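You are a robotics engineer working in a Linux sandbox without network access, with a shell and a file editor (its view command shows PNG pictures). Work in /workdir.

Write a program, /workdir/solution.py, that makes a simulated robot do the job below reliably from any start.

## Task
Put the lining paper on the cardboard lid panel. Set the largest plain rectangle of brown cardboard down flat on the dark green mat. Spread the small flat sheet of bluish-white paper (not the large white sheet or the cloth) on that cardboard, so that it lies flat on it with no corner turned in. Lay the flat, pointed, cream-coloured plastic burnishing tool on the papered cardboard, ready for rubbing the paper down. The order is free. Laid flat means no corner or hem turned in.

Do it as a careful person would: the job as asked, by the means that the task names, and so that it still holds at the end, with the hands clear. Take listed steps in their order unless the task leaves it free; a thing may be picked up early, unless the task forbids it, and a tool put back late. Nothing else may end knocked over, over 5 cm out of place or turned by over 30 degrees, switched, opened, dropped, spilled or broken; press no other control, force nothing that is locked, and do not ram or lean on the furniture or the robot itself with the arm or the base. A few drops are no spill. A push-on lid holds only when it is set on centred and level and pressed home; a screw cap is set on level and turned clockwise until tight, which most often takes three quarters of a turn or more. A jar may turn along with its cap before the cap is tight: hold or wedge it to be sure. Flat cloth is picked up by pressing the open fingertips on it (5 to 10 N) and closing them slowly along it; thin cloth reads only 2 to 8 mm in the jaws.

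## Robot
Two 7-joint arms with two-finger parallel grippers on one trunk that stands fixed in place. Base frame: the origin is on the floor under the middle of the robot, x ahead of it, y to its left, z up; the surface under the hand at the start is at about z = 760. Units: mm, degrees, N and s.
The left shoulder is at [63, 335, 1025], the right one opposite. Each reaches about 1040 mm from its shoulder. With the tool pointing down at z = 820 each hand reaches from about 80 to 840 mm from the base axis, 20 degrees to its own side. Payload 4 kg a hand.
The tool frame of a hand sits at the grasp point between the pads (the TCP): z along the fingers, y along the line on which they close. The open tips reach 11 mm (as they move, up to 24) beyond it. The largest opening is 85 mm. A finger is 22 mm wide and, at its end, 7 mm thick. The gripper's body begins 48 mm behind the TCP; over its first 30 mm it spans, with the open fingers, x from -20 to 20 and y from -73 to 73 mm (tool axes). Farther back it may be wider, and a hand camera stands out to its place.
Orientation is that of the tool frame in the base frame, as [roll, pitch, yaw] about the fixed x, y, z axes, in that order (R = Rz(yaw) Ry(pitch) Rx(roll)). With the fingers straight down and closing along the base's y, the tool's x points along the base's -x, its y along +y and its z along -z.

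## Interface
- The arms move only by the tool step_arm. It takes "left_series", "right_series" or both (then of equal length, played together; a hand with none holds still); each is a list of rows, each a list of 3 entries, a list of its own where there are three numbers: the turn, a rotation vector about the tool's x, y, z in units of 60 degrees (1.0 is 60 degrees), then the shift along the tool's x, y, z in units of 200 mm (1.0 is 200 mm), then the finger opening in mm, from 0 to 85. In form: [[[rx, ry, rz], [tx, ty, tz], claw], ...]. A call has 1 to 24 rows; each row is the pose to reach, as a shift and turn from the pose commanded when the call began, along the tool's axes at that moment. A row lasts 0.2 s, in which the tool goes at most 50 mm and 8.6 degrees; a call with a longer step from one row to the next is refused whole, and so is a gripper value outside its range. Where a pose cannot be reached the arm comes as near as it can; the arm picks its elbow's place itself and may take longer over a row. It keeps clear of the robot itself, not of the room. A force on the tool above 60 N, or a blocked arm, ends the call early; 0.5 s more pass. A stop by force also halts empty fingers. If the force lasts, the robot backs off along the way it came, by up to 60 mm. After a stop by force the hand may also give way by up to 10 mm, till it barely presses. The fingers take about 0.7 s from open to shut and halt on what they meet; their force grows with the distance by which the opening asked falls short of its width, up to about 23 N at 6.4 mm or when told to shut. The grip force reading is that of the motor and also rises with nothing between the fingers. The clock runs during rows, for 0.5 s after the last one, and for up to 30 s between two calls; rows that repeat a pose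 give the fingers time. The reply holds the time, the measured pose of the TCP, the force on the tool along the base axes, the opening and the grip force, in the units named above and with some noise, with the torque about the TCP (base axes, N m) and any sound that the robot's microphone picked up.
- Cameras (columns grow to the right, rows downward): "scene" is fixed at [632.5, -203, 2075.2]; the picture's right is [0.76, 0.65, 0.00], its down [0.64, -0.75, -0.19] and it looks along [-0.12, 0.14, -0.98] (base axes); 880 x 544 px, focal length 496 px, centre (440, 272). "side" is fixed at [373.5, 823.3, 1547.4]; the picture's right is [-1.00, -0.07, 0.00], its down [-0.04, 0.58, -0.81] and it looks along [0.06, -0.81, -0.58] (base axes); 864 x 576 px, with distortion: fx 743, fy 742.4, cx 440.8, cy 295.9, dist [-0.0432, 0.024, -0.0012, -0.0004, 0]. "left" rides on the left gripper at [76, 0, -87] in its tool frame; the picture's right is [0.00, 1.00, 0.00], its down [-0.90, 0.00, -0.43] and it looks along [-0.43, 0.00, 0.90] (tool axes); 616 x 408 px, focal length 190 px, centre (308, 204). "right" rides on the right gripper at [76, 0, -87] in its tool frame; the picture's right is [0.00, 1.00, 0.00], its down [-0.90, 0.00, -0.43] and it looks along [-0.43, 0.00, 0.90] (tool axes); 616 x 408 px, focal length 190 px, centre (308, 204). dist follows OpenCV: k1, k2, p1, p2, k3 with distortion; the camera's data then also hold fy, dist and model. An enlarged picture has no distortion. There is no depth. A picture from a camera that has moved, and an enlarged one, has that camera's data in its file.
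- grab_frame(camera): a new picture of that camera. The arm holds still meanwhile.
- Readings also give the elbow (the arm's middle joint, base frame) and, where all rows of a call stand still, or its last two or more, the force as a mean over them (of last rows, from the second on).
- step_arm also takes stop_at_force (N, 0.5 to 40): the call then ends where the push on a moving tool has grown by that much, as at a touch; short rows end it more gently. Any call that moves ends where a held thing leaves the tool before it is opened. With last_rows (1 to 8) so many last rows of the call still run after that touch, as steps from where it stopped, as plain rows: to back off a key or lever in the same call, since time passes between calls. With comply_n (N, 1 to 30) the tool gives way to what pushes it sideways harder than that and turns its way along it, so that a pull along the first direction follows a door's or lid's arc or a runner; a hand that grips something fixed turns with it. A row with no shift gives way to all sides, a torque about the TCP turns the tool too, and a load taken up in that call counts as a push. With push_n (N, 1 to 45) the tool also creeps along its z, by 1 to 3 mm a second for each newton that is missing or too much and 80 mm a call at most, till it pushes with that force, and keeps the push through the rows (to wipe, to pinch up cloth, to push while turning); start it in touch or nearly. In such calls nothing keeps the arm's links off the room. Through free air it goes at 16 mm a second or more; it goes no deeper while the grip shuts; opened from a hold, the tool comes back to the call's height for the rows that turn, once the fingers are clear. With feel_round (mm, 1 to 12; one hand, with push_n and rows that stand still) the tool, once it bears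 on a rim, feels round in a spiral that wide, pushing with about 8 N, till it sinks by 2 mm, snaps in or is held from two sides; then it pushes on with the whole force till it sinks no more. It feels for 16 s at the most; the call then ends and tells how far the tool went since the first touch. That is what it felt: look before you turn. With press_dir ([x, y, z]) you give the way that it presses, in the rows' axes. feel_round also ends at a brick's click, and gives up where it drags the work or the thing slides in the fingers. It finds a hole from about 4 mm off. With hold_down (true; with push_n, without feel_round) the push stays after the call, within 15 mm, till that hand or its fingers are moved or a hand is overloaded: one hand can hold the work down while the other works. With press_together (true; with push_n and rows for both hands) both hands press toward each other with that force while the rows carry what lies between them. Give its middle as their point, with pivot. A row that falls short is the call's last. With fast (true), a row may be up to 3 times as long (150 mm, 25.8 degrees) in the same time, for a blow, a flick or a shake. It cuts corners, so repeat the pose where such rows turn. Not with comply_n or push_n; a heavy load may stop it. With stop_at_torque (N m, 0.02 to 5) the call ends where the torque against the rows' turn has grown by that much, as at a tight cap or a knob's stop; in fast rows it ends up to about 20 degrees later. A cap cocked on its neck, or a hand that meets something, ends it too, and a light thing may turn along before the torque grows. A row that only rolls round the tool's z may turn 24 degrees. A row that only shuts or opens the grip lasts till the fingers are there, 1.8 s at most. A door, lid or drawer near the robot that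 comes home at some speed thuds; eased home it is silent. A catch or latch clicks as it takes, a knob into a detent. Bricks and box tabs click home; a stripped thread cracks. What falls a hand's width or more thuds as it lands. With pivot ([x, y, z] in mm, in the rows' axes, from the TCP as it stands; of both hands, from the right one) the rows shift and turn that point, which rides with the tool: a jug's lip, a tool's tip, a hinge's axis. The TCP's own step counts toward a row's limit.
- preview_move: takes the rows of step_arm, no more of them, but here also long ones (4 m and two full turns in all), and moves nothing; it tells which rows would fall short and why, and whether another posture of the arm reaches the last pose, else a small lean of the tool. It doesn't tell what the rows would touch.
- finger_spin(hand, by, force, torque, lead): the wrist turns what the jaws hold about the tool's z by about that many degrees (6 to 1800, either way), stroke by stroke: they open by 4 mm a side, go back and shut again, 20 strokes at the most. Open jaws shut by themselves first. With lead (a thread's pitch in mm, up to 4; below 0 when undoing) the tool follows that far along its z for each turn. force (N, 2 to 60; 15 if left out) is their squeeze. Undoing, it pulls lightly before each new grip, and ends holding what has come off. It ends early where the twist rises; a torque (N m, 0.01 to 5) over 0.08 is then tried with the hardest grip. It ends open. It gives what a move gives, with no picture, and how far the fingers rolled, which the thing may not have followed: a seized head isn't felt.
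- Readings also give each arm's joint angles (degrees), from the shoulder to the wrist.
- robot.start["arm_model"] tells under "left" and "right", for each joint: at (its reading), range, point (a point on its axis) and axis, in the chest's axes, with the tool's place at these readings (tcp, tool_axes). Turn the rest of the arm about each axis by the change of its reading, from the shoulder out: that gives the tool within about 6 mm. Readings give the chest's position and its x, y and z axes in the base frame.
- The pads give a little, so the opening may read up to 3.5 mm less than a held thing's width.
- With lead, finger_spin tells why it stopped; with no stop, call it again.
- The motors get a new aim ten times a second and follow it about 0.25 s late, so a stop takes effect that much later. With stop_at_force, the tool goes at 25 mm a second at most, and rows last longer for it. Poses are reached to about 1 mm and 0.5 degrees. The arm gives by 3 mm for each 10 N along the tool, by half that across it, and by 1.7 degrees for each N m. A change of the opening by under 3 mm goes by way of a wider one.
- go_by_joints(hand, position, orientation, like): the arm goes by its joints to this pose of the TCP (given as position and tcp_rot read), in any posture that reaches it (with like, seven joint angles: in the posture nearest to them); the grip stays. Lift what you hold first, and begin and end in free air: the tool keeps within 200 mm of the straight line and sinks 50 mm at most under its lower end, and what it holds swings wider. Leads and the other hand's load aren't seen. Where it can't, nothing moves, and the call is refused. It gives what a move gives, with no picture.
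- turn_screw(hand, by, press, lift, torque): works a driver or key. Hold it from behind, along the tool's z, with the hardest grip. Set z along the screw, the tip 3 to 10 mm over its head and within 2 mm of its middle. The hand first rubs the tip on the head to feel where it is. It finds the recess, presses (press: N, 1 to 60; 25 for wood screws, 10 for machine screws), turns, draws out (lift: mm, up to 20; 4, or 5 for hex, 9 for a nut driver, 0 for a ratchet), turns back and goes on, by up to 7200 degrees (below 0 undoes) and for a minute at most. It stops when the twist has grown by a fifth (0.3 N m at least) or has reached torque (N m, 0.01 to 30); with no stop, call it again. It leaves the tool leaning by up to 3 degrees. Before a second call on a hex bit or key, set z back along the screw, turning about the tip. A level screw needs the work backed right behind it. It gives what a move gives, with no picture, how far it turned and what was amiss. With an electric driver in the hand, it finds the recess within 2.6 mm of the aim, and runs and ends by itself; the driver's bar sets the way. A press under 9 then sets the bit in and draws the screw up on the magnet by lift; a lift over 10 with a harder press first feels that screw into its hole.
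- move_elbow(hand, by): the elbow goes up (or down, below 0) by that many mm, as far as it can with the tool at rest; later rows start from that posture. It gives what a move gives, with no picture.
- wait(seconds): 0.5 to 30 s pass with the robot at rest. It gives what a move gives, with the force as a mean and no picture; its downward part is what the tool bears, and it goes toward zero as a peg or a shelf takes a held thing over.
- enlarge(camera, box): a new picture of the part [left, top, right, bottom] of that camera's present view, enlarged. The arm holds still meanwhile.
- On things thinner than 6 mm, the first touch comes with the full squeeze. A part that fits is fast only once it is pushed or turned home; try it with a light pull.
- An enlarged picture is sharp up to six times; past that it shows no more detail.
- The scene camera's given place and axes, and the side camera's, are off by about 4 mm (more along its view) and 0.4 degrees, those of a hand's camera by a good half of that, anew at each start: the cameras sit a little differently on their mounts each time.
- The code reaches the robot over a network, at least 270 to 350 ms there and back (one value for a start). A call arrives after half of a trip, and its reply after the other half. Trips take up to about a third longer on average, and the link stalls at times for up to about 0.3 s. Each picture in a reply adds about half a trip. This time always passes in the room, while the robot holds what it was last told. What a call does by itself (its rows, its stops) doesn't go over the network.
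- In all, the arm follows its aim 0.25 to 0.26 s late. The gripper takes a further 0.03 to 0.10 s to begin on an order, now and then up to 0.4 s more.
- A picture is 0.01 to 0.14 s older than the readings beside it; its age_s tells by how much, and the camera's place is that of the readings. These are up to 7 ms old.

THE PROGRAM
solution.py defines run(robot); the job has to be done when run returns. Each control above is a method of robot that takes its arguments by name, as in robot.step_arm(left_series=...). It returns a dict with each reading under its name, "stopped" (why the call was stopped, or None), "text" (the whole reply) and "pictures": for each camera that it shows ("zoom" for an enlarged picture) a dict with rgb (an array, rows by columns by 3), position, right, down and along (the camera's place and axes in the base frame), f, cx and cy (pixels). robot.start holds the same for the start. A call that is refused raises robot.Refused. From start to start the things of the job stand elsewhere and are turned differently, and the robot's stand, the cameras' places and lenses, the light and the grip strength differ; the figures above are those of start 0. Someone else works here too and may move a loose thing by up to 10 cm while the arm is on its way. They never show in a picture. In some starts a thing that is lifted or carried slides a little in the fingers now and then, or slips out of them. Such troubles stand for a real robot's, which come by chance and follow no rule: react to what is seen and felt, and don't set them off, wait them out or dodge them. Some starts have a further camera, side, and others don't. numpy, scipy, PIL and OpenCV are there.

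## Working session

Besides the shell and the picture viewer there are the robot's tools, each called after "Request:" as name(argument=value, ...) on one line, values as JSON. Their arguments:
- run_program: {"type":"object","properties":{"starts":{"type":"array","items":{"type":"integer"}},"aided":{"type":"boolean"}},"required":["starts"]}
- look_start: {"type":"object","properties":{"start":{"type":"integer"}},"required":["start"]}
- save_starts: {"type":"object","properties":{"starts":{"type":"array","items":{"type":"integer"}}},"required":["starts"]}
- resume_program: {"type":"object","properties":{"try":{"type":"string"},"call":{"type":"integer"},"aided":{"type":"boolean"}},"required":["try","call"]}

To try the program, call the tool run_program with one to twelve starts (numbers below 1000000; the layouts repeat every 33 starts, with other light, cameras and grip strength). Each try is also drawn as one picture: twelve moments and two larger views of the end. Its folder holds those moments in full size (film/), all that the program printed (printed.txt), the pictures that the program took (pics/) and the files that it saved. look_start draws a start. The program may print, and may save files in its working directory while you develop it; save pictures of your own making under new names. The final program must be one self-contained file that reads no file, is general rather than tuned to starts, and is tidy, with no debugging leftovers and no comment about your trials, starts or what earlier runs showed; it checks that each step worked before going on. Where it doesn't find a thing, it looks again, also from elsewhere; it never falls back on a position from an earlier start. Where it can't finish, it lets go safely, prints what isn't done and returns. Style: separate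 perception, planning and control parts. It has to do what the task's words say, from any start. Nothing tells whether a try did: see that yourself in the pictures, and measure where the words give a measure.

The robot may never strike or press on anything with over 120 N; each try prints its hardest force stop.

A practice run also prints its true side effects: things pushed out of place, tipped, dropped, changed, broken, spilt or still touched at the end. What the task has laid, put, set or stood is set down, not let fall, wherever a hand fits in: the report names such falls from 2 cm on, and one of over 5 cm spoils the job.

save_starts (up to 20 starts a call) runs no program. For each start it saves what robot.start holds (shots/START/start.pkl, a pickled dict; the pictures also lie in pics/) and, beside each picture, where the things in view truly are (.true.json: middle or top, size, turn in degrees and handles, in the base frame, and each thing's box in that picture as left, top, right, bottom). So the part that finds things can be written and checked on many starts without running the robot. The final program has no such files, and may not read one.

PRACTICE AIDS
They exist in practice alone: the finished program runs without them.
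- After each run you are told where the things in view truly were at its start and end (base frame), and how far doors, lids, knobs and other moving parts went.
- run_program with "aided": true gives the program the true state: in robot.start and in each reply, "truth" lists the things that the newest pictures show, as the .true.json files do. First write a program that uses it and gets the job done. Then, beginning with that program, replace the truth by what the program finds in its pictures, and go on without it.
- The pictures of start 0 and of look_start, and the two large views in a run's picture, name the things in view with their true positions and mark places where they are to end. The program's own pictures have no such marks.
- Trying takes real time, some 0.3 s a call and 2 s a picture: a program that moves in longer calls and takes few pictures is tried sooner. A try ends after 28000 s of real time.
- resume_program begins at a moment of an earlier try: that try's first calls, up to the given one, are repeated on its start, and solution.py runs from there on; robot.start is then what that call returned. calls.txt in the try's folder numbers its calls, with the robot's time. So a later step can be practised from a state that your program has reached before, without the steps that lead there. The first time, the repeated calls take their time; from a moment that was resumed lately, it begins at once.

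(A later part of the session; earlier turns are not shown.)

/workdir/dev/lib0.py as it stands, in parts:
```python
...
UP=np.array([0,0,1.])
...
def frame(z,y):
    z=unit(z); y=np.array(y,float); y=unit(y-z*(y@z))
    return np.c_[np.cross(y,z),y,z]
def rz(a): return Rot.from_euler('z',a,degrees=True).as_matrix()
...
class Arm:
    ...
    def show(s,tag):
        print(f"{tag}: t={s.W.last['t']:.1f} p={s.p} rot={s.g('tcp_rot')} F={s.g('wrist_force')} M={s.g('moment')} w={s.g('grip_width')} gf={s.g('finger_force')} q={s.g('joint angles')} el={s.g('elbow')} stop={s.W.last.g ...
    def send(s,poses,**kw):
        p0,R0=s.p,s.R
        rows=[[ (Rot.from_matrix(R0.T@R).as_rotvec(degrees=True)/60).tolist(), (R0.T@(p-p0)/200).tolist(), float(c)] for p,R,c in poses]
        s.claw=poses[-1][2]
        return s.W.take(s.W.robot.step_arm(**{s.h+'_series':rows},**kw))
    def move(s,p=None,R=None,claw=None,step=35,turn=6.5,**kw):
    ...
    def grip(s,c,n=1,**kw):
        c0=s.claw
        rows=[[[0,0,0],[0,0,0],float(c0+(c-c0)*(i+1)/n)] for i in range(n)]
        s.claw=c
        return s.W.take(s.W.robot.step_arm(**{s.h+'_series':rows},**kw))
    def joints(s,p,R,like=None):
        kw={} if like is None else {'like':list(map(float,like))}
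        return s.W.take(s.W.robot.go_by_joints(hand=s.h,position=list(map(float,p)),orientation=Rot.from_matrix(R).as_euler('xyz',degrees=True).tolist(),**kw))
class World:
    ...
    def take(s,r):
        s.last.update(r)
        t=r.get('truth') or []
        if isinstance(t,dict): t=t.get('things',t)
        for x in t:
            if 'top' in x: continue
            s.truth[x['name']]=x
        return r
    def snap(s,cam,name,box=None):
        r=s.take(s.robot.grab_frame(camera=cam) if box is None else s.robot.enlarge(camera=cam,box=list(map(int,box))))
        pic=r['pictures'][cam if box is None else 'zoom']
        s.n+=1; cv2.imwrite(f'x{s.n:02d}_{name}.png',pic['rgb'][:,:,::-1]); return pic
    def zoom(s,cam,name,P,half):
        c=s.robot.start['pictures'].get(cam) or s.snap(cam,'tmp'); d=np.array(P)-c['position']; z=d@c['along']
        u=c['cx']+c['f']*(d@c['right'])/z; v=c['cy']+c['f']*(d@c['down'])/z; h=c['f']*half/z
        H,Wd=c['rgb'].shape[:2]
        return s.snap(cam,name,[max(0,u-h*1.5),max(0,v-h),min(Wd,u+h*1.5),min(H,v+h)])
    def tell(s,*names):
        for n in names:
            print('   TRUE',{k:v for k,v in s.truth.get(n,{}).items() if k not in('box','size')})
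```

View /workdir/runs/003_start0/film.png

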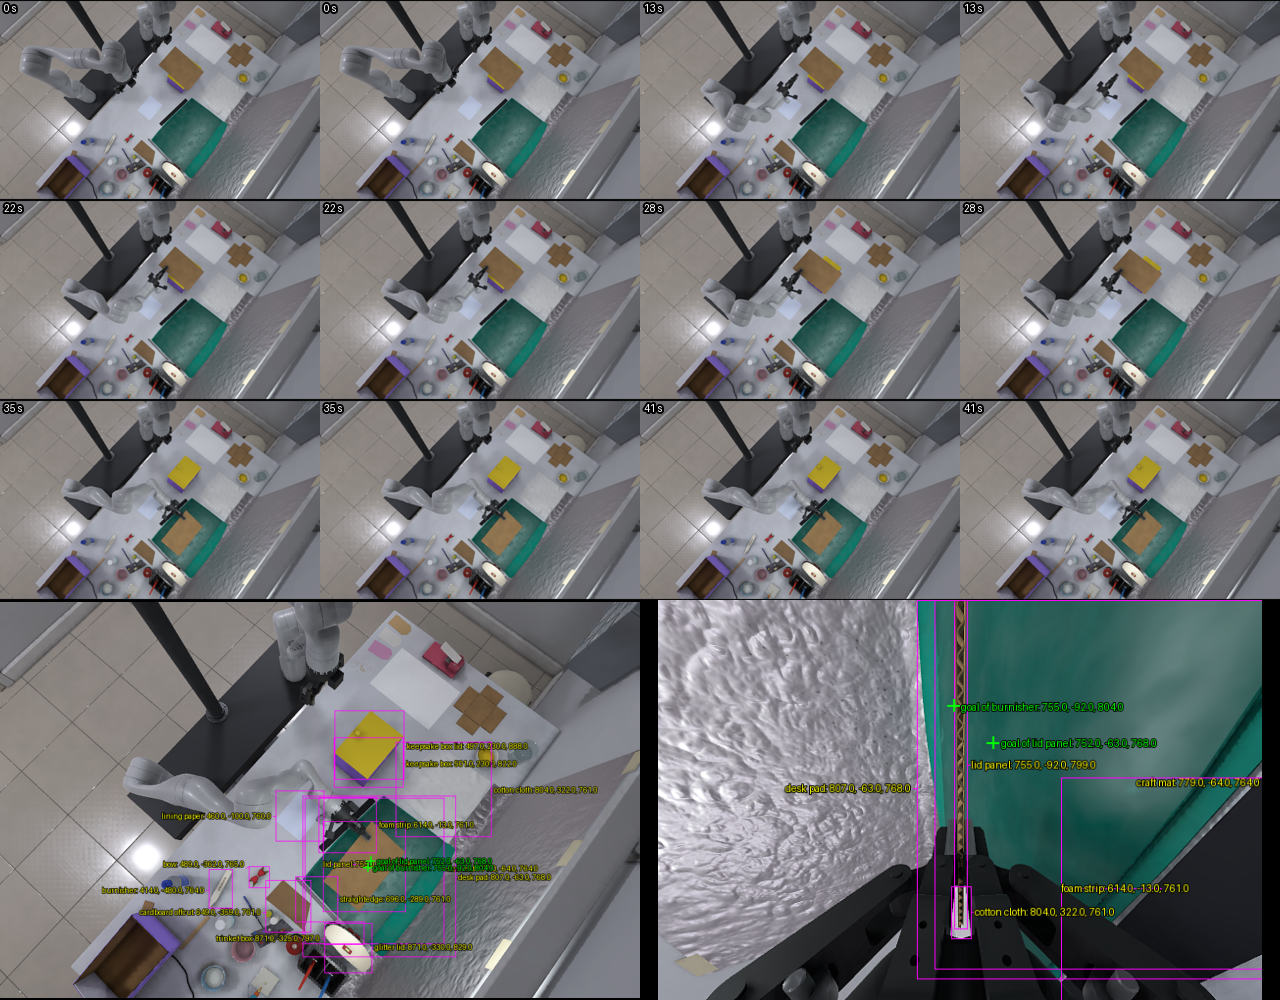

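View /workdir/runs/003_start0/x09_touch.png

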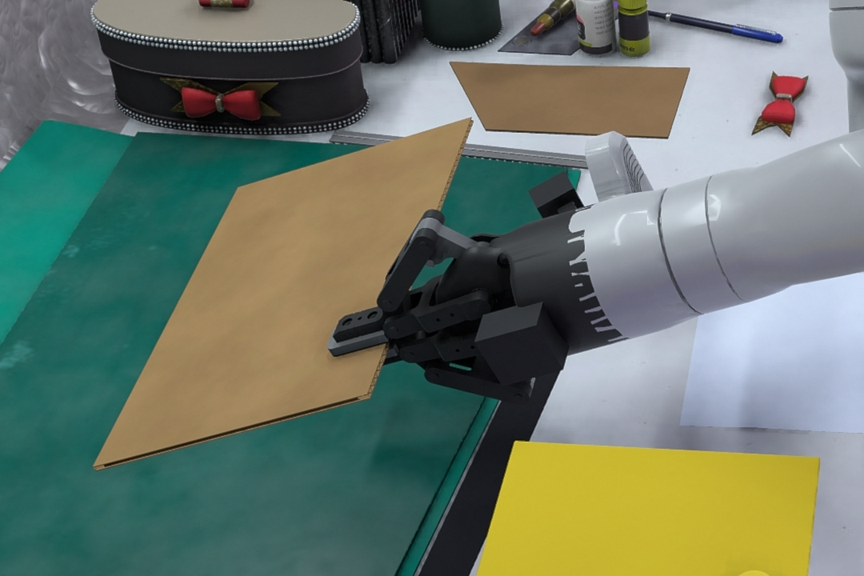

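View /workdir/runs/003_start0/x01_pre.png

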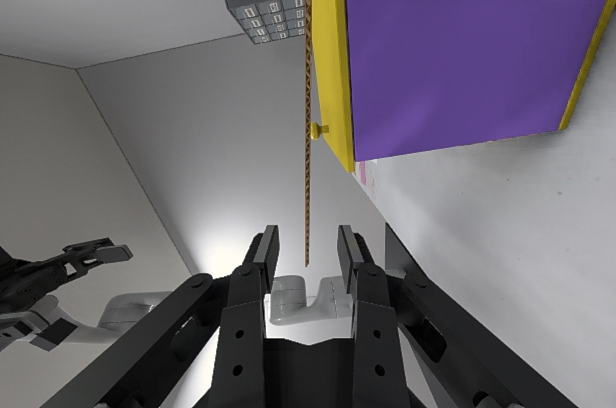

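```bash
cd /workdir; cat >> dev/lib0.py <<'E'
def reach(w):
    return 11-44+np.sqrt(57.5**2-(37-(85-w)/2)**2)
def pit(a,yaw=0):
    a=np.radians(a); return rz(yaw)@frame([np.cos(a),0,-np.sin(a)],-np.array([np.sin(a),0,np.cos(a)]))
DOWN=frame([0,0,-1],[0,1,0])
E
cat > dev/e2.py <<'E'
def run(robot):
    W=World(robot); A=W.Rr
    pan=W.truth['lid panel']; c=np.array(pan['centre']); mat=np.array(W.truth['craft mat']['centre'])
    t=np.radians(9); n=np.array([np.sin(t),0,np.cos(t)]); u=np.array([np.cos(t),0,-np.sin(t)]); v=np.array([0,1.,0])
    D=4
    R=frame(v,-n); g=c-80*u-(87.5-D)*v
    r=A.joints(g-100*v+[0,0,60],R,[10,64,-25,118,67,-69,-91])
    r=A.move(g-60*v,R,40)
    A.move(g,R,step=15); A.show('in')
    A.grip(0,4); A.show('shut')
    A.move(g+[0,0,50],R,step=10); A.show('lift')
    A.move(g+[0,-60,60],frame(v,-UP),step=20); A.show('level')
    tgt=mat+[-34,-40,1]
    far=np.array([tgt[0]+87.5,tgt[1]+80,765+2]); L=175-D
    def hold(a,up=0): return far+L*np.array([-np.cos(np.radians(a)),0,np.sin(np.radians(a))])+[0,0,up]
    A.move(hold(0,215),pit(0),step=25,turn=5); A.show('over')
    A.move(hold(22,15),pit(22),step=20,turn=4); A.show('tilted')
    A.move(hold(22,-10),pit(22),step=2,stop_at_force=1.5); A.show('touch')
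    far=A.p+A.R[:,2]*L; far[2]=765
    poses=[]
    N=12; th1=42; w1=44
    depth=D+24
    for s in np.arange(1,N+1)/N:
        th=22+(th1-22)*s; w=4+(w1-4)*min(1,s*1.5)
        h0=175*np.sin(np.radians(22)); h1=depth*np.sin(np.radians(th1))+7*np.cos(np.radians(th1))+5
        h=h0+(h1-h0)*s
        edge=far+[-np.sqrt(175**2-h*h),0,h]
        Rk=pit(th); poses.append((edge-Rk@[0,w/2,reach(w)-depth],Rk,w))
    A.send(poses); A.show('ramp')
    W.zoom('side','ramp',tgt+[-80,0,30],170); W.tell('lid panel')
    A.move(A.p-[0,0,12],step=1.5,stop_at_force=2); A.show('tip')
    W.zoom('side','tip',tgt+[-80,0,30],170); W.tell('lid panel')
    A.move(A.p+[0,0,1.5]); A.show('tip up')
    for i in range(3):
        A.move(A.p+[-12,0,0],step=3); A.show('back')
        W.zoom('side','back',tgt+[-80,0,30],170); W.tell('lid panel')
    A.move(A.p+[-40,0,100])
    pc=np.array(W.truth['lining paper']['centre'])
    A.joints(pc+[0,0,200],DOWN,[30,30,0,110,0,40,143]); A.show('abovepaper')
    A.move(pc+[0,0,25],DOWN,claw=60); A.show('near')
    W.snap('right','near')
    A.move(pc+[0,0,10],DOWN,step=2,stop_at_force=3); A.show('touch')
    A.grip(60,3,push_n=7); A.show('press')
    r=A.grip(0,16,push_n=7); A.show('pinch'); print(r['text'])
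    W.zoom('side','pinch',pc+[0,0,30],120); W.snap('right','pinch'); W.tell('lining paper')
    A.move(A.p+[0,0,80],step=8); A.show('lift')
    W.zoom('side','lift',pc+[0,0,80],120); W.snap('right','lift'); W.snap('left','lift'); W.tell('lining paper')
E
cat dev/lib0.py dev/e2.py > solution.py
```

```text
(no output)
```

Request:
run_program(starts=[0], aided=true)

```text
start 0: the program ran to its end; ended at 76 s after 33 calls; force stops 0; side effects: liner is still touched; picture: runs/004_start0/film.png
truly, at the start (base frame, mm): lid panel middle [469.0, 230.0, 909.0], turned 0.0 degrees; craft mat middle [779.0, -64.0, 764.0], turned -90.0 degrees; lining paper middle [460.0, -100.0, 760.0]; lid panel top [469.0, 230.0, 911.0], turned 0.0 degrees; burnisher middle [414.0, -480.0, 764.0], turned -77.0 degrees; keepsake box lid middle [497.0, 230.0, 888.0], turned to -0.0 degrees (shut 0.0, open 110.0); keepsake box middle [501.0, 230.0, 822.0], turned -90.0 degrees; keepsake box drawer middle [483.0, 230.0, 782.0], slid to -0.0 (shut 0.0, open 95.0)
truly, at the end (base frame, mm): lid panel middle [755.0, -107.0, 767.0], turned -92.0 degrees; craft mat middle [779.0, -64.0, 764.0], turned -90.0 degrees; lining paper middle [460.0, -100.0, 833.0]; lid panel top [755.0, -107.0, 768.0], turned -92.0 degrees; burnisher middle [414.0, -480.0, 764.0], turned -77.0 degrees; foam strip middle [614.0, -13.0, 761.0], turned 84.0 degrees; bow middle [489.0, -362.0, 765.0], turned -95.0 degrees; straightedge middle [696.0, -289.0, 761.0], turned 174.0 degrees; cardboard offcut middle [649.0, -359.0, 761.0], turned -90.0 degrees; keepsake box lid middle [497.0, 230.0, 888.0], turned to -0.0 degrees (shut 0.0, open 110.0); keepsake box middle [501.0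, 230.0, 822.0], turned -90.0 degrees; keepsake box drawer middle [483.0, 230.0, 782.0], slid to 0.0 (shut 0.0, open 95.0); lime paint cap middle [604.0, -427.0, 806.0], turned 140.0 degrees; paint bottle middle [604.0, -427.0, 784.0], turned 140.0 degrees; desk pad middle [807.0, -63.0, 768.0], turned -90.0 degrees; white paint cap middle [632.0, -429.0, 824.0], turned 130.0 degrees
truly, parts that move: keepsake box lid turns from 0 (shut) to 110 (open) degrees: -0 at the start, -0 to -0 on the way, -0 at the end; keepsake box drawer slides from 0 (shut) to 95 (open) mm: -0 at the start, -0 to -0 on the way, 0 at the end
F=[0.1, 0.4, 0.0] M=[0.01, 0.01, -0.02] w=44.0 gf=0.0 q=[16.8, 26.6, -19.2, 90.1, 9.2, 64.8, 142.1] el=[241.1, -278.7, 1405.5] stop=None
near: t=59.6 p=[ 458.6 -101.6  785. ] rot=[-179.9, 0.2, 179.9] F=[-0.3, -0.2, 0.1] M=[0.0, 0.02, -0.04] w=60.1 gf=0.1 q=[20.3, 41.3, -14.3, 102.9, 15.7, 37.6, 136.2] el=[320.2, -238.7, 1345.0] stop=None
touch: t=61.9 p=[460.1 -99.6 779.9] rot=[-179.9, 0.2, 179.9] F=[0.2, 0.4, 0.0] M=[-0.03, 0.0, 0.01] w=60.1 gf=0.1 q=[20.5, 42.1, -14.2, 102.5, 16.0, 37.2, 136.0] el=[325.0, -234.5, 1340.8] stop=stopped in row 5 (right hand): the force on the tool changed by as much as was asked; the commanded pose now lies on the row's line, as far along as the tool got
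press: t=63.3 p=[460.3 -99.2 779.6] rot=[-179.9, 0.3, 179.9] F=[0.1, -0.4, 8.1] M=[-0.04, 0.05, -0.01] w=61.0 gf=1.4 q=[20.6, 42.1, -14.1, 102.5, 16.1, 37.1, 135.8] el=[322.1, -236.5, 1339.4] stop=None
pinch: t=70.5 p=[461.3 -99.2 784.9] rot=[180.0, 0.4, -179.9] F=[-0.2, 0.7, 6.4] M=[0.0, 0.04, 0.02] w=1.7 gf=22.7 q=[20.3, 41.6, -14.6, 102.3, 16.2, 37.9, 135.9] el=[323.6, -240.4, 1341.9] stop=None
t: 70.5
left_position: [338.9, 163.0, 1180.5]
left_tcp_rot: [-180.0, 0.0, -180.0]
left_wrist_force: [-0.5, 0.1, 0.5]
left_mean force: [0.06, 0.03, -0.01]
left_moment: [0.0, 0.01, 0.0]
left_grip_width: 85.4
left_finger_force: 0.1
left_joint angles: [31.2, 1.9, 0.5, 79.9, 0.0, 98.2, 149.4]
left_elbow: [75.4, 328.6, 1443.8]
right_position: [461.3, -99.2, 784.9]
right_tcp_rot: [180.0, 0.4, -179.9]
right_wrist_force: [-0.2, 0.7, 6.4]
right_mean force: [-0.09, 0.13, 7.65]
right_moment: [0.0, 0.04, 0.02]
right_grip_width: 1.7
right_finger_force: 22.7
right_joint angles: [20.3, 41.6, -14.6, 102.3, 16.2, 37.9, 135.9]
right_elbow: [323.6, -240.4, 1341.9]
right joints allow a turn about the tool's z of: [360.0, -80.0]
chest position: [-0.2, -0.1, 1025.0]
chest axes: [[1.0, 0.0, 0.0001], [0.0, 1.0, 0.0], [-0.0001, 0.0, 1.0]]
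   TRUE {'name': 'lining paper', 'centre': [461.0, -99.0, 766.0], 'corners': [[521.0, -143.0, 761.0], [519.0, -55.0, 760.0], [402.0, -56.0, 760.0], [403.0, -143.0, 760.0]], 'top_z': 789.0}
lift: t=74.5 p=[460.  -99.7 861.5] rot=[-179.9, 0.2, -180.0] F=[-0.6, 0.3, 0.2] M=[0.01, 0.03, 0.01] w=1.7 gf=23.2 q=[17.8, 34.1, -18.3, 98.7, 13.8, 49.3, 137.9] el=[286.4, -262.4, 1374.9] stop=None
   TRUE {'name': 'lining paper', 'centre': [460.0, -100.0, 833.0], 'corners': [[519.0, -133.0, 808.0], [518.0, -66.0, 809.0], [400.0, -65.0, 810.0], [401.0, -134.0, 809.0]], 'top_z': 866.0}
```

```bash
cd /workdir; head -24 runs/004_start0/printed.txt | cut -c1-200; cat runs/004_start0/calls.txt | tr '\n' ';'; cat > dev/mont.py <<'E'
import sys, cv2, numpy as np, glob, os
# usage: mont.py out cols width files...
out=sys.argv[1]; cols=int(sys.argv[2]); w=int(sys.argv[3]); fs=sys.argv[4:]
h=int(w*2/3); ims=[]
for f in fs:
    im=cv2.imread(f); s=min(w/im.shape[1],h/im.shape[0]); im=cv2.resize(im,None,fx=s,fy=s,interpolation=cv2.INTER_AREA if s<1 else cv2.INTER_CUBIC)
    c=np.zeros((h,w,3),np.uint8); c[:min(h,im.shape[0]),:min(w,im.shape[1])]=im[:h,:w]; cv2.putText(c,'/'.join(f.split('/')[-2:])[-34:],(4,14),0,0.45,(0,255,255),1); ims.append(c)
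while len(ims)%cols: ims.append(np.zeros((h,w,3),np.uint8))
cv2.imwrite(out,np.vstack([np.hstack(ims[i:i+cols]) for i in range(0,len(ims),cols)]))
E
python3 dev/mont.py dev/m.png 3 560 runs/004_start0/x0[1-4]*.png runs/004_start0/x0[6-9]*.png runs/004_start0/x10*
```

```text
in: t=16.3 p=[390.  144.9 920.5] rot=[-90.1, 8.9, 0.3] F=[0.2, 0.9, 0.7] M=[-0.02, -0.03, -0.04] w=40.1 gf=0.1 q=[6.7, 65.0, -27.0, 118.0, 69.7, -67.0, -90.3] el=[437.5, -294.2, 1204.0] stop=None
shut: t=18.3 p=[389.9 144.9 921. ] rot=[-90.0, 8.7, 0.3] F=[-0.7, 0.1, 1.0] M=[0.1, -0.04, 0.01] w=3.7 gf=17.9 q=[6.7, 65.1, -27.0, 118.1, 69.6, -67.2, -90.0] el=[438.2, -291.8, 1204.9] stop=None
lift: t=20.3 p=[390.9 146.7 971.3] rot=[-90.3, 9.0, -0.3] F=[-0.1, 0.0, 0.2] M=[0.0, 0.05, -0.01] w=3.7 gf=18.6 q=[5.9, 57.2, -29.3, 120.3, 67.4, -65.0, -95.1] el=[408.9, -300.3, 1252.1] stop=None
level: t=22.0 p=[389.   86.6 981. ] rot=[-89.9, 0.4, 0.4] F=[0.6, 0.1, -0.5] M=[-0.02, 0.02, 0.0] w=3.7 gf=18.9 q=[-1.5, 54.7, -26.6, 124.5, 76.2, -68.4, -88.8] el=[401.1, -345.2, 1270.7] stop=None
over: t=26.6 p=[662.6 -24.7 983. ] rot=[-89.8, 0.2, -90.0] F=[0.2, -0.4, -0.4] M=[0.02, 0.03, -0.01] w=3.7 gf=18.9 q=[19.7, 61.7, -40.2, 110.0, -33.4, -99.9, -53.8] el=[407.6, -213.1, 1227.1] stop=Non
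tilted: t=28.8 p=[672.4 -25.1 845.4] rot=[-111.8, 0.0, -90.4] F=[0.3, 0.0, -0.4] M=[0.01, 0.0, 0.01] w=3.7 gf=18.4 q=[15.6, 67.6, -43.8, 104.7, -41.6, -82.5, -48.8] el=[431.8, -233.6, 1189.2] stop=Non
touch: t=31.9 p=[673.9 -23.1 829.6] rot=[-111.7, -0.1, -90.0] F=[-0.2, -0.1, 0.0] M=[0.05, -0.05, -0.04] w=3.7 gf=18.5 q=[16.1, 69.4, -42.6, 104.0, -40.0, -82.5, -49.9] el=[439.8, -229.9, 1175.8] stop
ramp: t=35.1 p=[680.4 -24.3 806.3] rot=[-132.5, 0.0, -89.8] F=[0.2, 0.5, -0.2] M=[-0.02, -0.06, -0.02] w=44.0 gf=0.7 q=[9.9, 64.8, -49.1, 95.1, -61.9, -61.7, -28.3] el=[434.7, -274.0, 1207.6] stop=Non
   TRUE {'name': 'lid panel', 'centre': [754.0, -107.0, 778.0], 'yaw': -91.0, 'tilt': 7, 'foot_top_z': [765.0, 791.0]}
tip: t=37.8 p=[679.5 -23.6 800.5] rot=[-132.5, 0.1, -89.8] F=[0.0, 0.2, -0.4] M=[0.0, -0.02, 0.01] w=44.0 gf=0.0 q=[10.1, 65.3, -48.7, 95.2, -61.4, -61.7, -29.1] el=[436.2, -270.8, 1204.1] stop=stoppe
   TRUE {'name': 'lid panel', 'centre': [755.0, -107.0, 774.0], 'yaw': -92.0, 'tilt': 5, 'foot_top_z': [765.0, 783.0]}
tip up: t=39.4 p=[679.3 -23.5 801.3] rot=[-132.5, 0.1, -89.8] F=[0.4, -0.1, 0.5] M=[0.02, -0.03, 0.02] w=44.0 gf=0.1 q=[10.1, 65.2, -48.7, 95.2, -61.4, -61.7, -29.1] el=[435.3, -268.5, 1205.9] stop=No
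back: t=41.0 p=[667.8 -22.9 802.2] rot=[-132.5, 0.1, -89.8] F=[-0.4, -0.7, -0.6] M=[-0.01, 0.0, 0.0] w=44.0 gf=0.1 q=[10.5, 64.7, -48.8, 97.1, -61.3, -62.7, -30.8] el=[434.6, -266.9, 1207.8] stop=None
   TRUE {'name': 'lid panel', 'centre': [755.0, -107.0, 767.0], 'yaw': -92.0, 'tilt': 0, 'foot_top_z': [765.0, 768.0]}
back: t=43.2 p=[655.3 -23.1 802.7] rot=[-132.5, 0.1, -89.8] F=[-0.7, -0.4, -0.9] M=[-0.03, -0.01, 0.02] w=44.0 gf=0.1 q=[11.0, 64.1, -48.8, 99.2, -61.1, -63.8, -32.7] el=[430.6, -265.6, 1213.7] stop=N
   TRUE {'name': 'lid panel', 'centre': [755.0, -107.0, 767.0], 'yaw': -92.0, 'tilt': 0, 'foot_top_z': [765.0, 768.0]}
back: t=45.3 p=[644.2 -23.  802.2] rot=[-132.5, 0.1, -89.8] F=[-0.5, 0.4, 0.8] M=[-0.03, 0.0, -0.01] w=44.0 gf=0.0 q=[11.5, 63.7, -48.8, 101.0, -61.0, -64.8, -34.5] el=[430.2, -262.5, 1213.6] stop=Non
   TRUE {'name': 'lid panel', 'centre': [755.0, -107.0, 767.0], 'yaw': -92.0, 'tilt': 0, 'foot_top_z': [765.0, 768.0]}
abovepaper: t=57.0 p=[ 460.1 -100.   960. ] rot=[179.9, -0.1, 180.0] F=[0.1, 0.4, 0.0] M=[0.01, 0.01, -0.02] w=44.0 gf=0.0 q=[16.8, 26.6, -19.2, 90.1, 9.2, 64.8, 142.1] el=[241.1, -278.7, 1405.5] stop
near: t=59.6 p=[ 458.6 -101.6  785. ] rot=[-179.9, 0.2, 179.9] F=[-0.3, -0.2, 0.1] M=[0.0, 0.02, -0.04] w=60.1 gf=0.1 q=[20.3, 41.3, -14.3, 102.9, 15.7, 37.6, 136.2] el=[320.2, -238.7, 1345.0] stop=No
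touch: t=61.9 p=[460.1 -99.6 779.9] rot=[-179.9, 0.2, 179.9] F=[0.2, 0.4, 0.0] M=[-0.03, 0.0, 0.01] w=60.1 gf=0.1 q=[20.5, 42.1, -14.2, 102.5, 16.0, 37.2, 136.0] el=[325.0, -234.5, 1340.8] stop=stoppe
press: t=63.3 p=[460.3 -99.2 779.6] rot=[-179.9, 0.3, 179.9] F=[0.1, -0.4, 8.1] M=[-0.04, 0.05, -0.01] w=61.0 gf=1.4 q=[20.6, 42.1, -14.1, 102.5, 16.1, 37.1, 135.8] el=[322.1, -236.5, 1339.4] stop=Non
pinch: t=70.5 p=[461.3 -99.2 784.9] rot=[180.0, 0.4, -179.9] F=[-0.2, 0.7, 6.4] M=[0.0, 0.04, 0.02] w=1.7 gf=22.7 q=[20.3, 41.6, -14.6, 102.3, 16.2, 37.9, 135.9] el=[323.6, -240.4, 1341.9] stop=None
t: 70.5
1 13.1 s go_by_joints;2 14.7 s step_arm;3 16.3 s step_arm;4 18.3 s step_arm;5 20.3 s step_arm;6 22.0 s step_arm;7 26.6 s step_arm;8 28.8 s step_arm;9 31.9 s step_arm;10 35.1 s step_arm;11 35.4 s enlarge;12 37.8 s step_arm;13 38.1 s enlarge;14 39.4 s step_arm;15 41.0 s step_arm;16 41.3 s enlarge;17 43.2 s step_arm;18 43.5 s enlarge;19 45.3 s step_arm;20 45.6 s enlarge;21 47.5 s step_arm;22 57.0 s go_by_joints;23 59.6 s step_arm;24 59.9 s grab_frame;25 61.9 s step_arm;26 63.3 s step_arm;27 70.5 s step_arm;28 70.8 s enlarge;29 71.4 s grab_frame;30 74.5 s step_arm;31 74.9 s enlarge;32 75.4 s grab_frame;33 75.9 s grab_frame;
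```

View /workdir/dev/m.png

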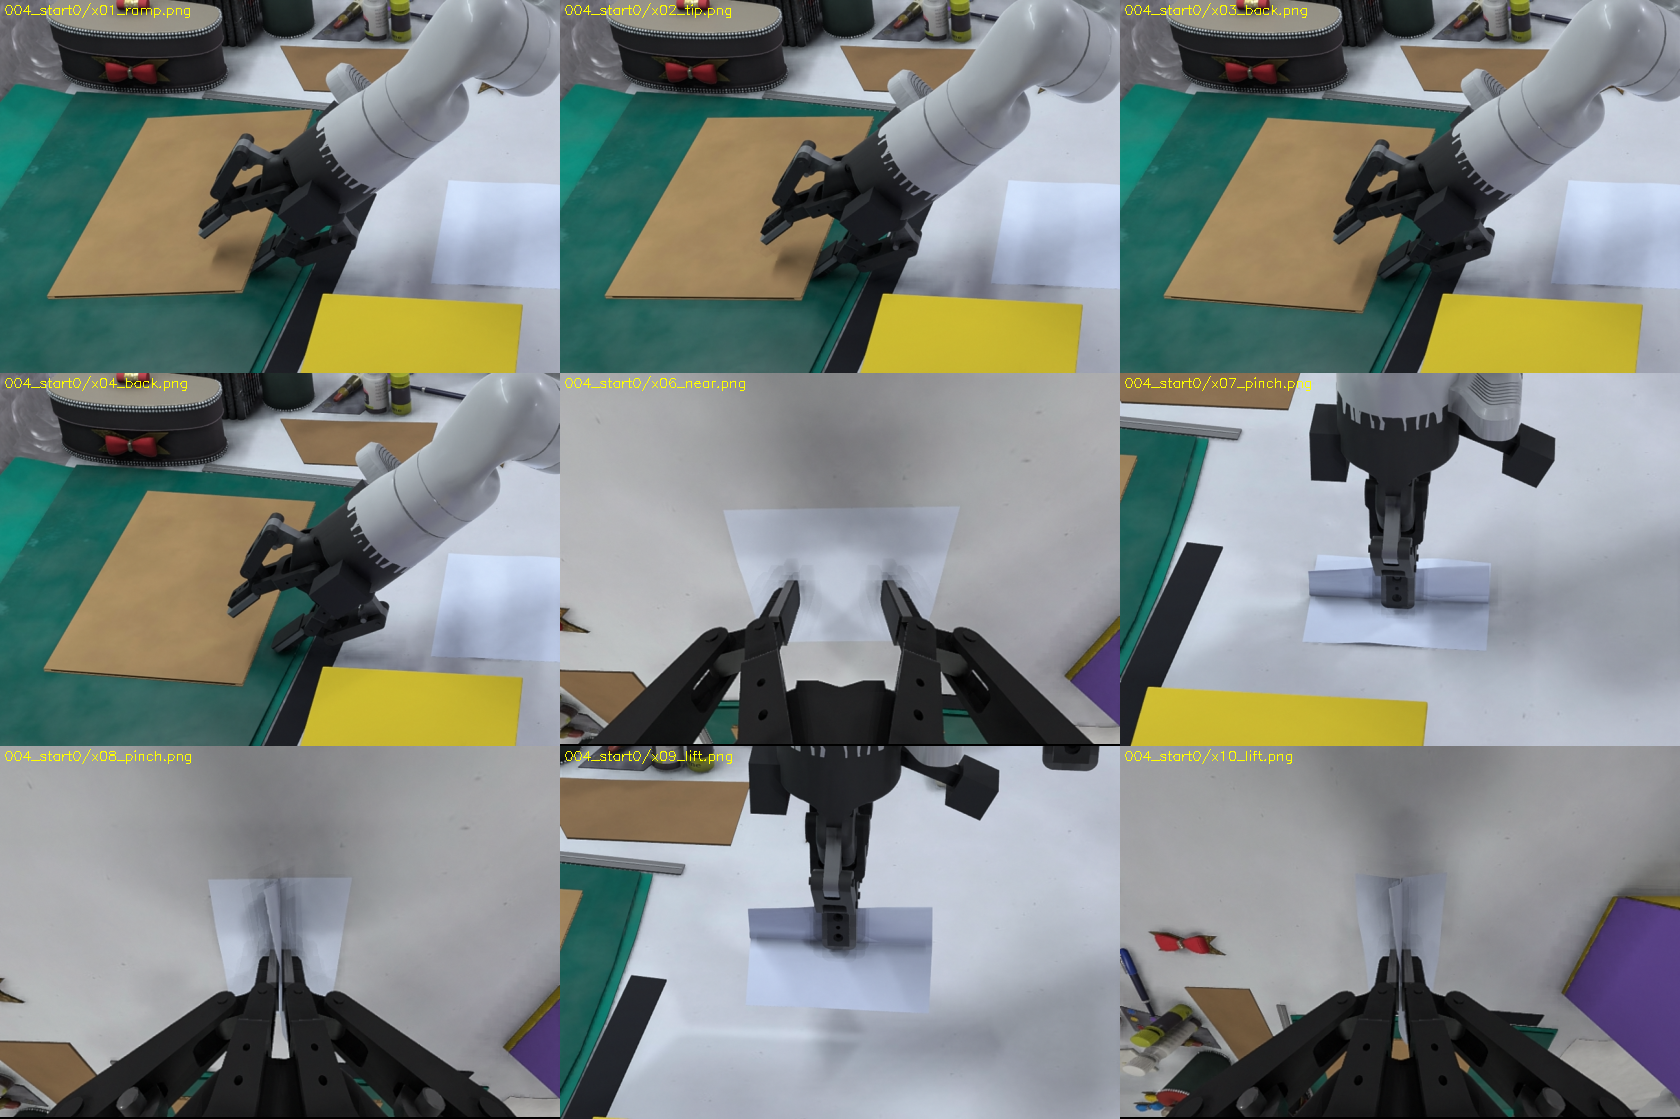

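```bash
cd /workdir; cat >> dev/lib0.py <<'E'
def lean(a,yaw=0):
    a=np.radians(a); return rz(yaw)@frame([np.sin(a),0,-np.cos(a)],[0,1,0])
E
cat > dev/e3.py <<'E'
def run(robot):
    W=World(robot); A=W.Rr; A.claw=0
    side=W.snap('side','s'); robot.start['pictures']['side']=side
    tgt=np.array([755,-107,768.])
    R=lean(15); tip=R[:,2]*24
    A.move(A.p+[0,0,30])
    A.move(tgt+[0,0,90]-tip,R,step=25); A.show('over')
    W.zoom('side','over',tgt+[0,0,60],120); W.tell('lining paper')
    A.move(tgt+[0,0,18]-tip,R,step=8); A.show('low')
    W.zoom('side','low',tgt+[0,0,30],120); W.tell('lining paper')
    A.move(tgt+[0,0,-5]-tip,R,step=2,stop_at_force=2); A.show('touch')
    W.zoom('side','touch',tgt+[0,0,30],120); W.tell('lining paper')
    p=A.p+[0,0,4]
    A.send([(p,R,0)]+[(p,R,w) for w in np.linspace(8,75,8)]); A.show('open')
    W.zoom('side','open',tgt+[0,0,30],120); W.tell('lining paper')
    A.move(p-R[:,2]*100,R,step=15)
    W.zoom('side','up',tgt+[0,0,30],120); W.snap('right','up'); W.tell('lining paper','lid panel')
    W.take(robot.wait(seconds=3)); W.zoom('side','up',tgt+[0,0,30],120); W.tell('lining paper')
E
cat dev/lib0.py dev/e3.py > solution.py
```

```text
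(no output)
```

Request:
resume_program(try="runs/004_start0", call=33, aided=true)

```text
start 0: the program ran to its end; ended at 100 s after 15 calls; force stops 0; side effects: none; picture: runs/005_start0/film.png
truly, at the start (base frame, mm): lid panel middle [469.0, 230.0, 909.0], turned 0.0 degrees; craft mat middle [779.0, -64.0, 764.0], turned -90.0 degrees; lining paper middle [460.0, -100.0, 760.0]; lid panel top [469.0, 230.0, 911.0], turned 0.0 degrees; burnisher middle [414.0, -480.0, 764.0], turned -77.0 degrees; keepsake box lid middle [497.0, 230.0, 888.0], turned to -0.0 degrees (shut 0.0, open 110.0); keepsake box middle [501.0, 230.0, 822.0], turned -90.0 degrees; keepsake box drawer middle [483.0, 230.0, 782.0], slid to -0.0 (shut 0.0, open 95.0)
truly, at the end (base frame, mm): lid panel middle [756.0, -108.0, 767.0], turned -92.0 degrees; craft mat middle [779.0, -64.0, 764.0], turned -90.0 degrees; lining paper middle [753.0, -106.0, 775.0]; lid panel top [756.0, -108.0, 768.0], turned -92.0 degrees; burnisher middle [414.0, -480.0, 764.0], turned -77.0 degrees; desk pad middle [807.0, -63.0, 768.0], turned -90.0 degrees; foam strip middle [614.0, -13.0, 761.0], turned 84.0 degrees; straightedge middle [696.0, -289.0, 761.0], turned 174.0 degrees; glitter lid middle [871.0, -330.0, 829.0], turned -90.0 degrees; trinket box middle [871.0, -325.0, 797.0], turned -90.0 degrees; cardboard offcut middle [649.0, -359.0, 761.0], turned -90.0 degrees; keepsake box lid middle [497.0, 230.0, 888.0], turned to -0.0 degrees (shut 0.0, open 110.0); white paint cap middle [632.0, -429.0, 824.0], turned 130.0 degrees; red lid middle [737.0, -444.0, 826.0], turned -90.0 degrees; paint bottle middle [632.0, -429.0, 793.0], turned 130.0 degrees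; lime paint cap middle [604.0, -427.0, 806.0], turned 140.0 degrees
truly, parts that move: keepsake box lid turns from 0 (shut) to 110 (open) degrees: -0 at the start, -0 to -0 on the way, -0 at the end; keepsake box drawer slides from 0 (shut) to 95 (open) mm: -0 at the start, -0 to -0 on the way, 0 at the end
over: t=76.0 p=[ 749.6 -105.3  882.2] rot=[179.7, 15.0, -179.9] F=[0.8, -0.1, 0.8] M=[0.01, 0.05, 0.02] w=1.8 gf=14.7 q=[14.5, 56.3, -15.0, 49.7, 20.0, 61.8, 151.2] el=[396.5, -248.7, 1258.0] stop=None
   TRUE {'name': 'lining paper', 'centre': [756.0, -105.0, 855.0], 'corners': [[820.0, -139.0, 847.0], [819.0, -71.0, 847.0], [705.0, -70.0, 817.0], [707.0, -139.0, 816.0]], 'top_z': 901.0}
low: t=79.3 p=[ 746.8 -106.8  807.2] rot=[-179.9, 15.0, 179.9] F=[-1.0, -0.6, 0.6] M=[-0.03, 0.02, -0.01] w=1.8 gf=15.0 q=[15.4, 60.1, -12.0, 55.4, 19.8, 52.4, 149.3] el=[412.6, -239.9, 1235.8] stop=None
   TRUE {'name': 'lining paper', 'centre': [753.0, -107.0, 785.0], 'corners': [[815.0, -147.0, 781.0], [815.0, -67.0, 781.0], [698.0, -62.0, 769.0], [698.0, -151.0, 769.0]], 'top_z': 826.0}
touch: t=82.4 p=[ 748.  -107.5  797.5] rot=[-179.9, 15.0, 179.8] F=[0.4, 0.5, 1.0] M=[0.01, 0.02, 0.01] w=1.8 gf=14.4 q=[15.3, 61.0, -11.9, 55.5, 20.1, 51.4, 149.1] el=[415.7, -238.1, 1229.6] stop=stopped in row 8 (right hand): the force on the tool changed by as much as was asked; the commanded pose now lies on the row's line, as far along as the tool got
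   TRUE {'name': 'lining paper', 'centre': [754.0, -109.0, 778.0], 'corners': [[815.0, -150.0, 775.0], [815.0, -67.0, 774.0], [698.0, -62.0, 773.0], [697.0, -153.0, 769.0]], 'top_z': 816.0}
open: t=91.8 p=[ 748.  -107.4  801.3] rot=[-179.9, 15.0, -179.6] F=[-0.5, 0.1, 0.5] M=[0.0, 0.02, 0.01] w=75.5 gf=0.0 q=[15.2, 60.7, -12.2, 55.3, 20.1, 51.8, 149.7] el=[414.8, -239.9, 1233.4] stop=None
   TRUE {'name': 'lining paper', 'centre': [753.0, -106.0, 775.0], 'corners': [[813.0, -55.0, 769.0], [695.0, -53.0, 771.0], [690.0, -151.0, 769.0], [807.0, -166.0, 773.0]], 'top_z': 799.0}
   TRUE {'name': 'lining paper', 'centre': [753.0, -106.0, 775.0], 'corners': [[813.0, -55.0, 769.0], [695.0, -53.0, 771.0], [690.0, -151.0, 769.0], [807.0, -166.0, 773.0]], 'top_z': 799.0}
   TRUE {'name': 'lid panel', 'centre': [756.0, -108.0, 767.0], 'yaw': -92.0, 'tilt': 0, 'foot_top_z': [765.0, 768.0]}
   TRUE {'name': 'lining paper', 'centre': [753.0, -106.0, 775.0], 'corners': [[813.0, -55.0, 769.0], [695.0, -53.0, 771.0], [690.0, -151.0, 769.0], [807.0, -166.0, 773.0]], 'top_z': 799.0}
```

```bash
cd /workdir; ls runs/005_start0; python3 dev/mont.py dev/m.png 3 560 runs/005_start0/x0[2-7]*.png
```

```text
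calls.txt
film
film.png
pics
printed.txt
solution.py
x01_s.png
x02_over.png
x03_low.png
x04_touch.png
x05_open.png
x06_up.png
x07_up.png
x08_up.png
```

View /workdir/dev/m.png

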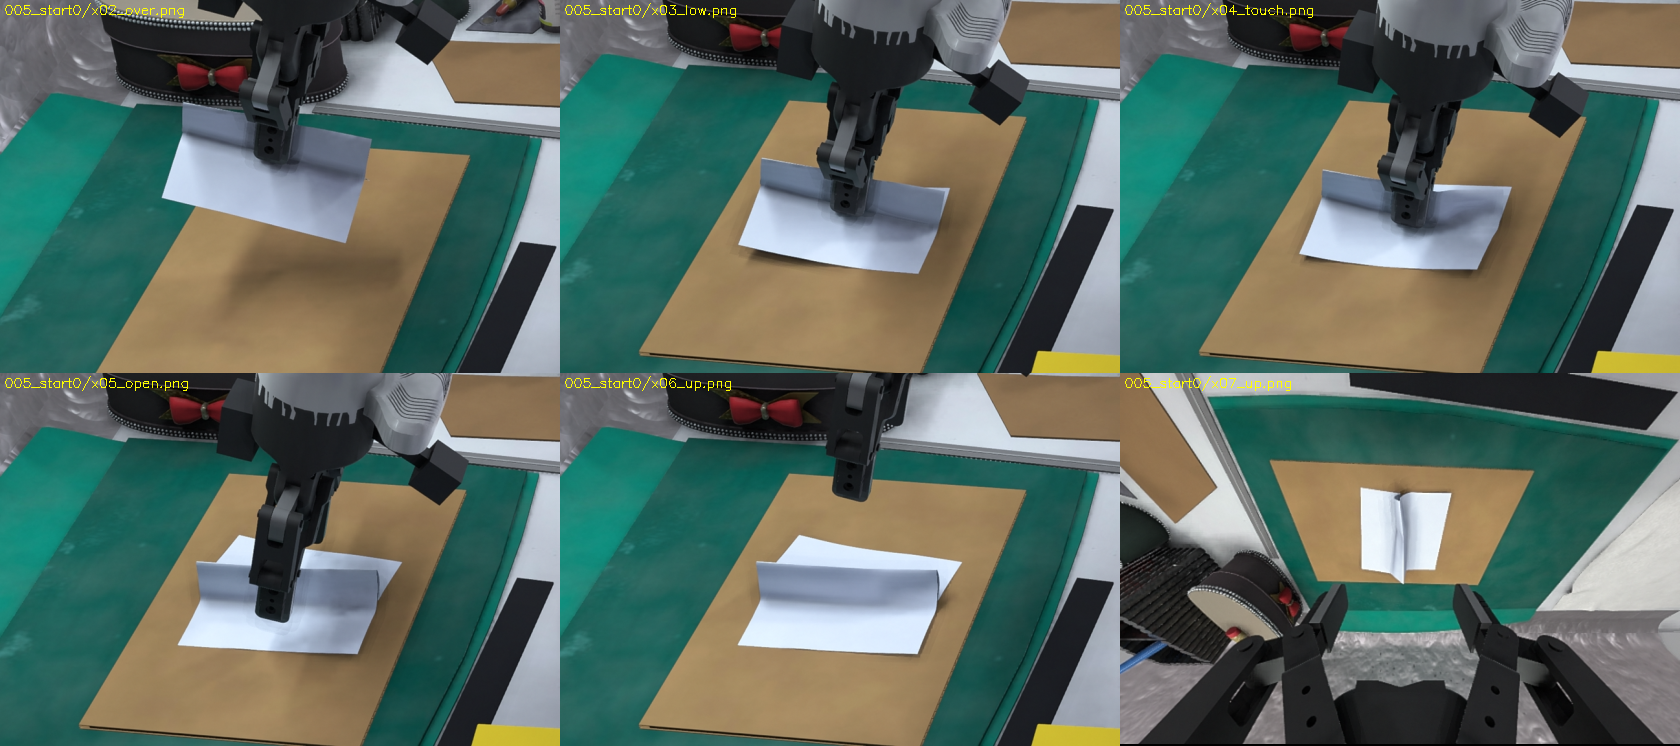

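```bash
cd /workdir; tail -18 runs/005_start0/calls.txt | tr '\n' ';'; cat > dev/e4.py <<'E'
def run(robot):
    W=World(robot); A=W.Rr; A.claw=0
    side=W.snap('side','s'); robot.start['pictures']['side']=side
    tgt=np.array([755,-107,768.])
    R=lean(15); tip=R[:,2]*24
    A.move(A.p+[0,0,30])
    A.move(tgt+[0,0,90]-tip,R,step=25); A.show('over')
    A.move(tgt+[0,0,18]-tip,R,step=8); A.show('low')
    A.move(tgt+[0,0,-5]-tip,R,step=2,stop_at_force=2); A.show('touch')
    dn=(R.T@[0,0,-1]).tolist()
    A.grip(0,3,push_n=4,press_dir=dn); A.show('press')
    A.grip(40,8,push_n=4,press_dir=dn); A.show('open')
    W.zoom('side','open',tgt+[0,0,30],120); W.tell('lining paper')
    A.grip(70,8,push_n=4,press_dir=dn); A.show('open')
    W.zoom('side','open',tgt+[0,0,30],120); W.tell('lining paper')
    A.move(A.p+[0,0,10],R,step=3)
    A.move(A.p-R[:,2]*100,R,step=15)
    W.zoom('side','up',tgt+[0,0,30],120); W.snap('right','up'); W.tell('lining paper','lid panel')
    W.take(robot.wait(seconds=3)); W.zoom('side','up',tgt+[0,0,30],120); W.tell('lining paper')
E
cat dev/lib0.py dev/e4.py > solution.py
```

```text
31 69.7 s enlarge;32 70.3 s grab_frame;33 70.8 s grab_frame;34 71.3 s grab_frame;35 72.7 s step_arm;36 76.0 s step_arm;37 76.3 s enlarge;38 79.3 s step_arm;39 79.6 s enlarge;40 82.4 s step_arm;41 82.7 s enlarge;42 91.8 s step_arm;43 92.1 s enlarge;44 94.5 s step_arm;45 94.8 s enlarge;46 95.4 s grab_frame;47 99.4 s wait;48 99.7 s enlarge;
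```

Request:
resume_program(try="runs/004_start0", call=33, aided=true)

```text
start 0: the program ran to its end; ended at 103 s after 16 calls; force stops 0; side effects: none; picture: runs/006_start0/film.png
truly, at the start (base frame, mm): lid panel middle [469.0, 230.0, 909.0], turned 0.0 degrees; craft mat middle [779.0, -64.0, 764.0], turned -90.0 degrees; lining paper middle [460.0, -100.0, 760.0]; lid panel top [469.0, 230.0, 911.0], turned 0.0 degrees; burnisher middle [414.0, -480.0, 764.0], turned -77.0 degrees; keepsake box lid middle [497.0, 230.0, 888.0], turned to -0.0 degrees (shut 0.0, open 110.0); keepsake box middle [501.0, 230.0, 822.0], turned -90.0 degrees; keepsake box drawer middle [483.0, 230.0, 782.0], slid to -0.0 (shut 0.0, open 95.0)
truly, at the end (base frame, mm): lid panel middle [756.0, -108.0, 767.0], turned -92.0 degrees; craft mat middle [779.0, -64.0, 764.0], turned -90.0 degrees; lining paper middle [753.0, -98.0, 778.0]; lid panel top [756.0, -108.0, 768.0], turned -92.0 degrees; burnisher middle [414.0, -480.0, 764.0], turned -77.0 degrees; desk pad middle [807.0, -63.0, 768.0], turned -90.0 degrees; foam strip middle [614.0, -13.0, 761.0], turned 84.0 degrees; straightedge middle [696.0, -289.0, 761.0], turned 174.0 degrees; glitter lid middle [871.0, -330.0, 829.0], turned -90.0 degrees; trinket box middle [871.0, -325.0, 797.0], turned -90.0 degrees; cardboard offcut middle [649.0, -359.0, 761.0], turned -90.0 degrees; keepsake box lid middle [497.0, 230.0, 888.0], turned to -0.0 degrees (shut 0.0, open 110.0); white paint cap middle [632.0, -429.0, 824.0], turned 130.0 degrees; red lid middle [737.0, -444.0, 826.0], turned -90.0 degrees; paint bottle middle [632.0, -429.0, 793.0], turned 130.0 degrees; lime paint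 cap middle [604.0, -427.0, 806.0], turned 140.0 degrees
truly, parts that move: keepsake box lid turns from 0 (shut) to 110 (open) degrees: -0 at the start, -0 to -0 on the way, -0 at the end; keepsake box drawer slides from 0 (shut) to 95 (open) mm: -0 at the start, -0 to -0 on the way, 0 at the end
over: t=75.8 p=[ 749.8 -105.5  880.6] rot=[179.8, 14.9, -180.0] F=[0.6, -0.1, 1.0] M=[0.01, 0.04, 0.02] w=1.8 gf=14.7 q=[14.6, 56.5, -14.8, 49.4, 19.9, 62.0, 151.2] el=[397.5, -247.7, 1256.0] stop=None
low: t=78.4 p=[ 747.4 -107.3  807.8] rot=[179.9, 14.9, -179.9] F=[0.3, -0.1, -0.4] M=[-0.04, -0.02, 0.02] w=1.8 gf=14.5 q=[15.1, 60.1, -12.3, 55.3, 19.8, 52.4, 149.7] el=[413.4, -241.6, 1236.2] stop=None
touch: t=81.0 p=[ 748.1 -107.3  797.3] rot=[179.9, 14.9, -179.9] F=[-0.4, 1.2, 1.2] M=[0.02, 0.04, 0.0] w=1.8 gf=15.1 q=[15.1, 61.0, -12.3, 55.4, 20.0, 51.4, 149.5] el=[415.8, -239.0, 1227.2] stop=stopped in row 8 (right hand): the force on the tool changed by as much as was asked; the commanded pose now lies on the row's line, as far along as the tool got
press: t=82.4 p=[ 748.5 -107.2  795.9] rot=[179.8, 15.0, -179.9] F=[-0.5, -0.5, 2.6] M=[-0.03, 0.05, 0.02] w=1.8 gf=14.6 q=[15.1, 61.1, -12.3, 55.4, 20.1, 51.3, 149.4] el=[418.0, -240.3, 1229.1] stop=None
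open: t=89.8 p=[ 748.7 -107.   793.6] rot=[-179.9, 15.5, 179.8] F=[-1.4, -0.2, 3.6] M=[0.02, 0.04, 0.0] w=40.3 gf=0.0 q=[15.4, 61.0, -11.8, 56.2, 20.5, 50.2, 148.5] el=[415.8, -239.0, 1231.6] stop=None
   TRUE {'name': 'lining paper', 'centre': [755.0, -107.0, 775.0], 'corners': [[813.0, -171.0, 777.0], [814.0, -44.0, 779.0], [696.0, -45.0, 781.0], [696.0, -168.0, 773.0]], 'top_z': 793.0}
open: t=92.8 p=[ 747.7 -107.1  787.6] rot=[-179.7, 14.9, 179.9] F=[0.2, -0.2, 0.8] M=[0.01, -0.03, -0.01] w=70.4 gf=0.1 q=[15.5, 61.8, -11.8, 55.5, 20.5, 50.8, 148.6] el=[419.9, -234.3, 1228.4] stop=None
   TRUE {'name': 'lining paper', 'centre': [753.0, -99.0, 774.0], 'corners': [[814.0, -168.0, 777.0], [810.0, -28.0, 782.0], [693.0, -32.0, 784.0], [696.0, -171.0, 774.0]], 'top_z': 784.0}
   TRUE {'name': 'lining paper', 'centre': [753.0, -98.0, 778.0], 'corners': [[813.0, -163.0, 779.0], [811.0, -34.0, 793.0], [693.0, -40.0, 798.0], [696.0, -164.0, 774.0]], 'top_z': 798.0}
   TRUE {'name': 'lid panel', 'centre': [756.0, -108.0, 767.0], 'yaw': -92.0, 'tilt': 0, 'foot_top_z': [765.0, 768.0]}
   TRUE {'name': 'lining paper', 'centre': [753.0, -98.0, 778.0], 'corners': [[813.0, -163.0, 779.0], [811.0, -34.0, 793.0], [693.0, -40.0, 798.0], [696.0, -164.0, 774.0]], 'top_z': 798.0}
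```

```bash
cd /workdir; python3 dev/mont.py dev/m.png 2 700 runs/006_start0/x0[2-5]*.png
```

```text
(no output)
```

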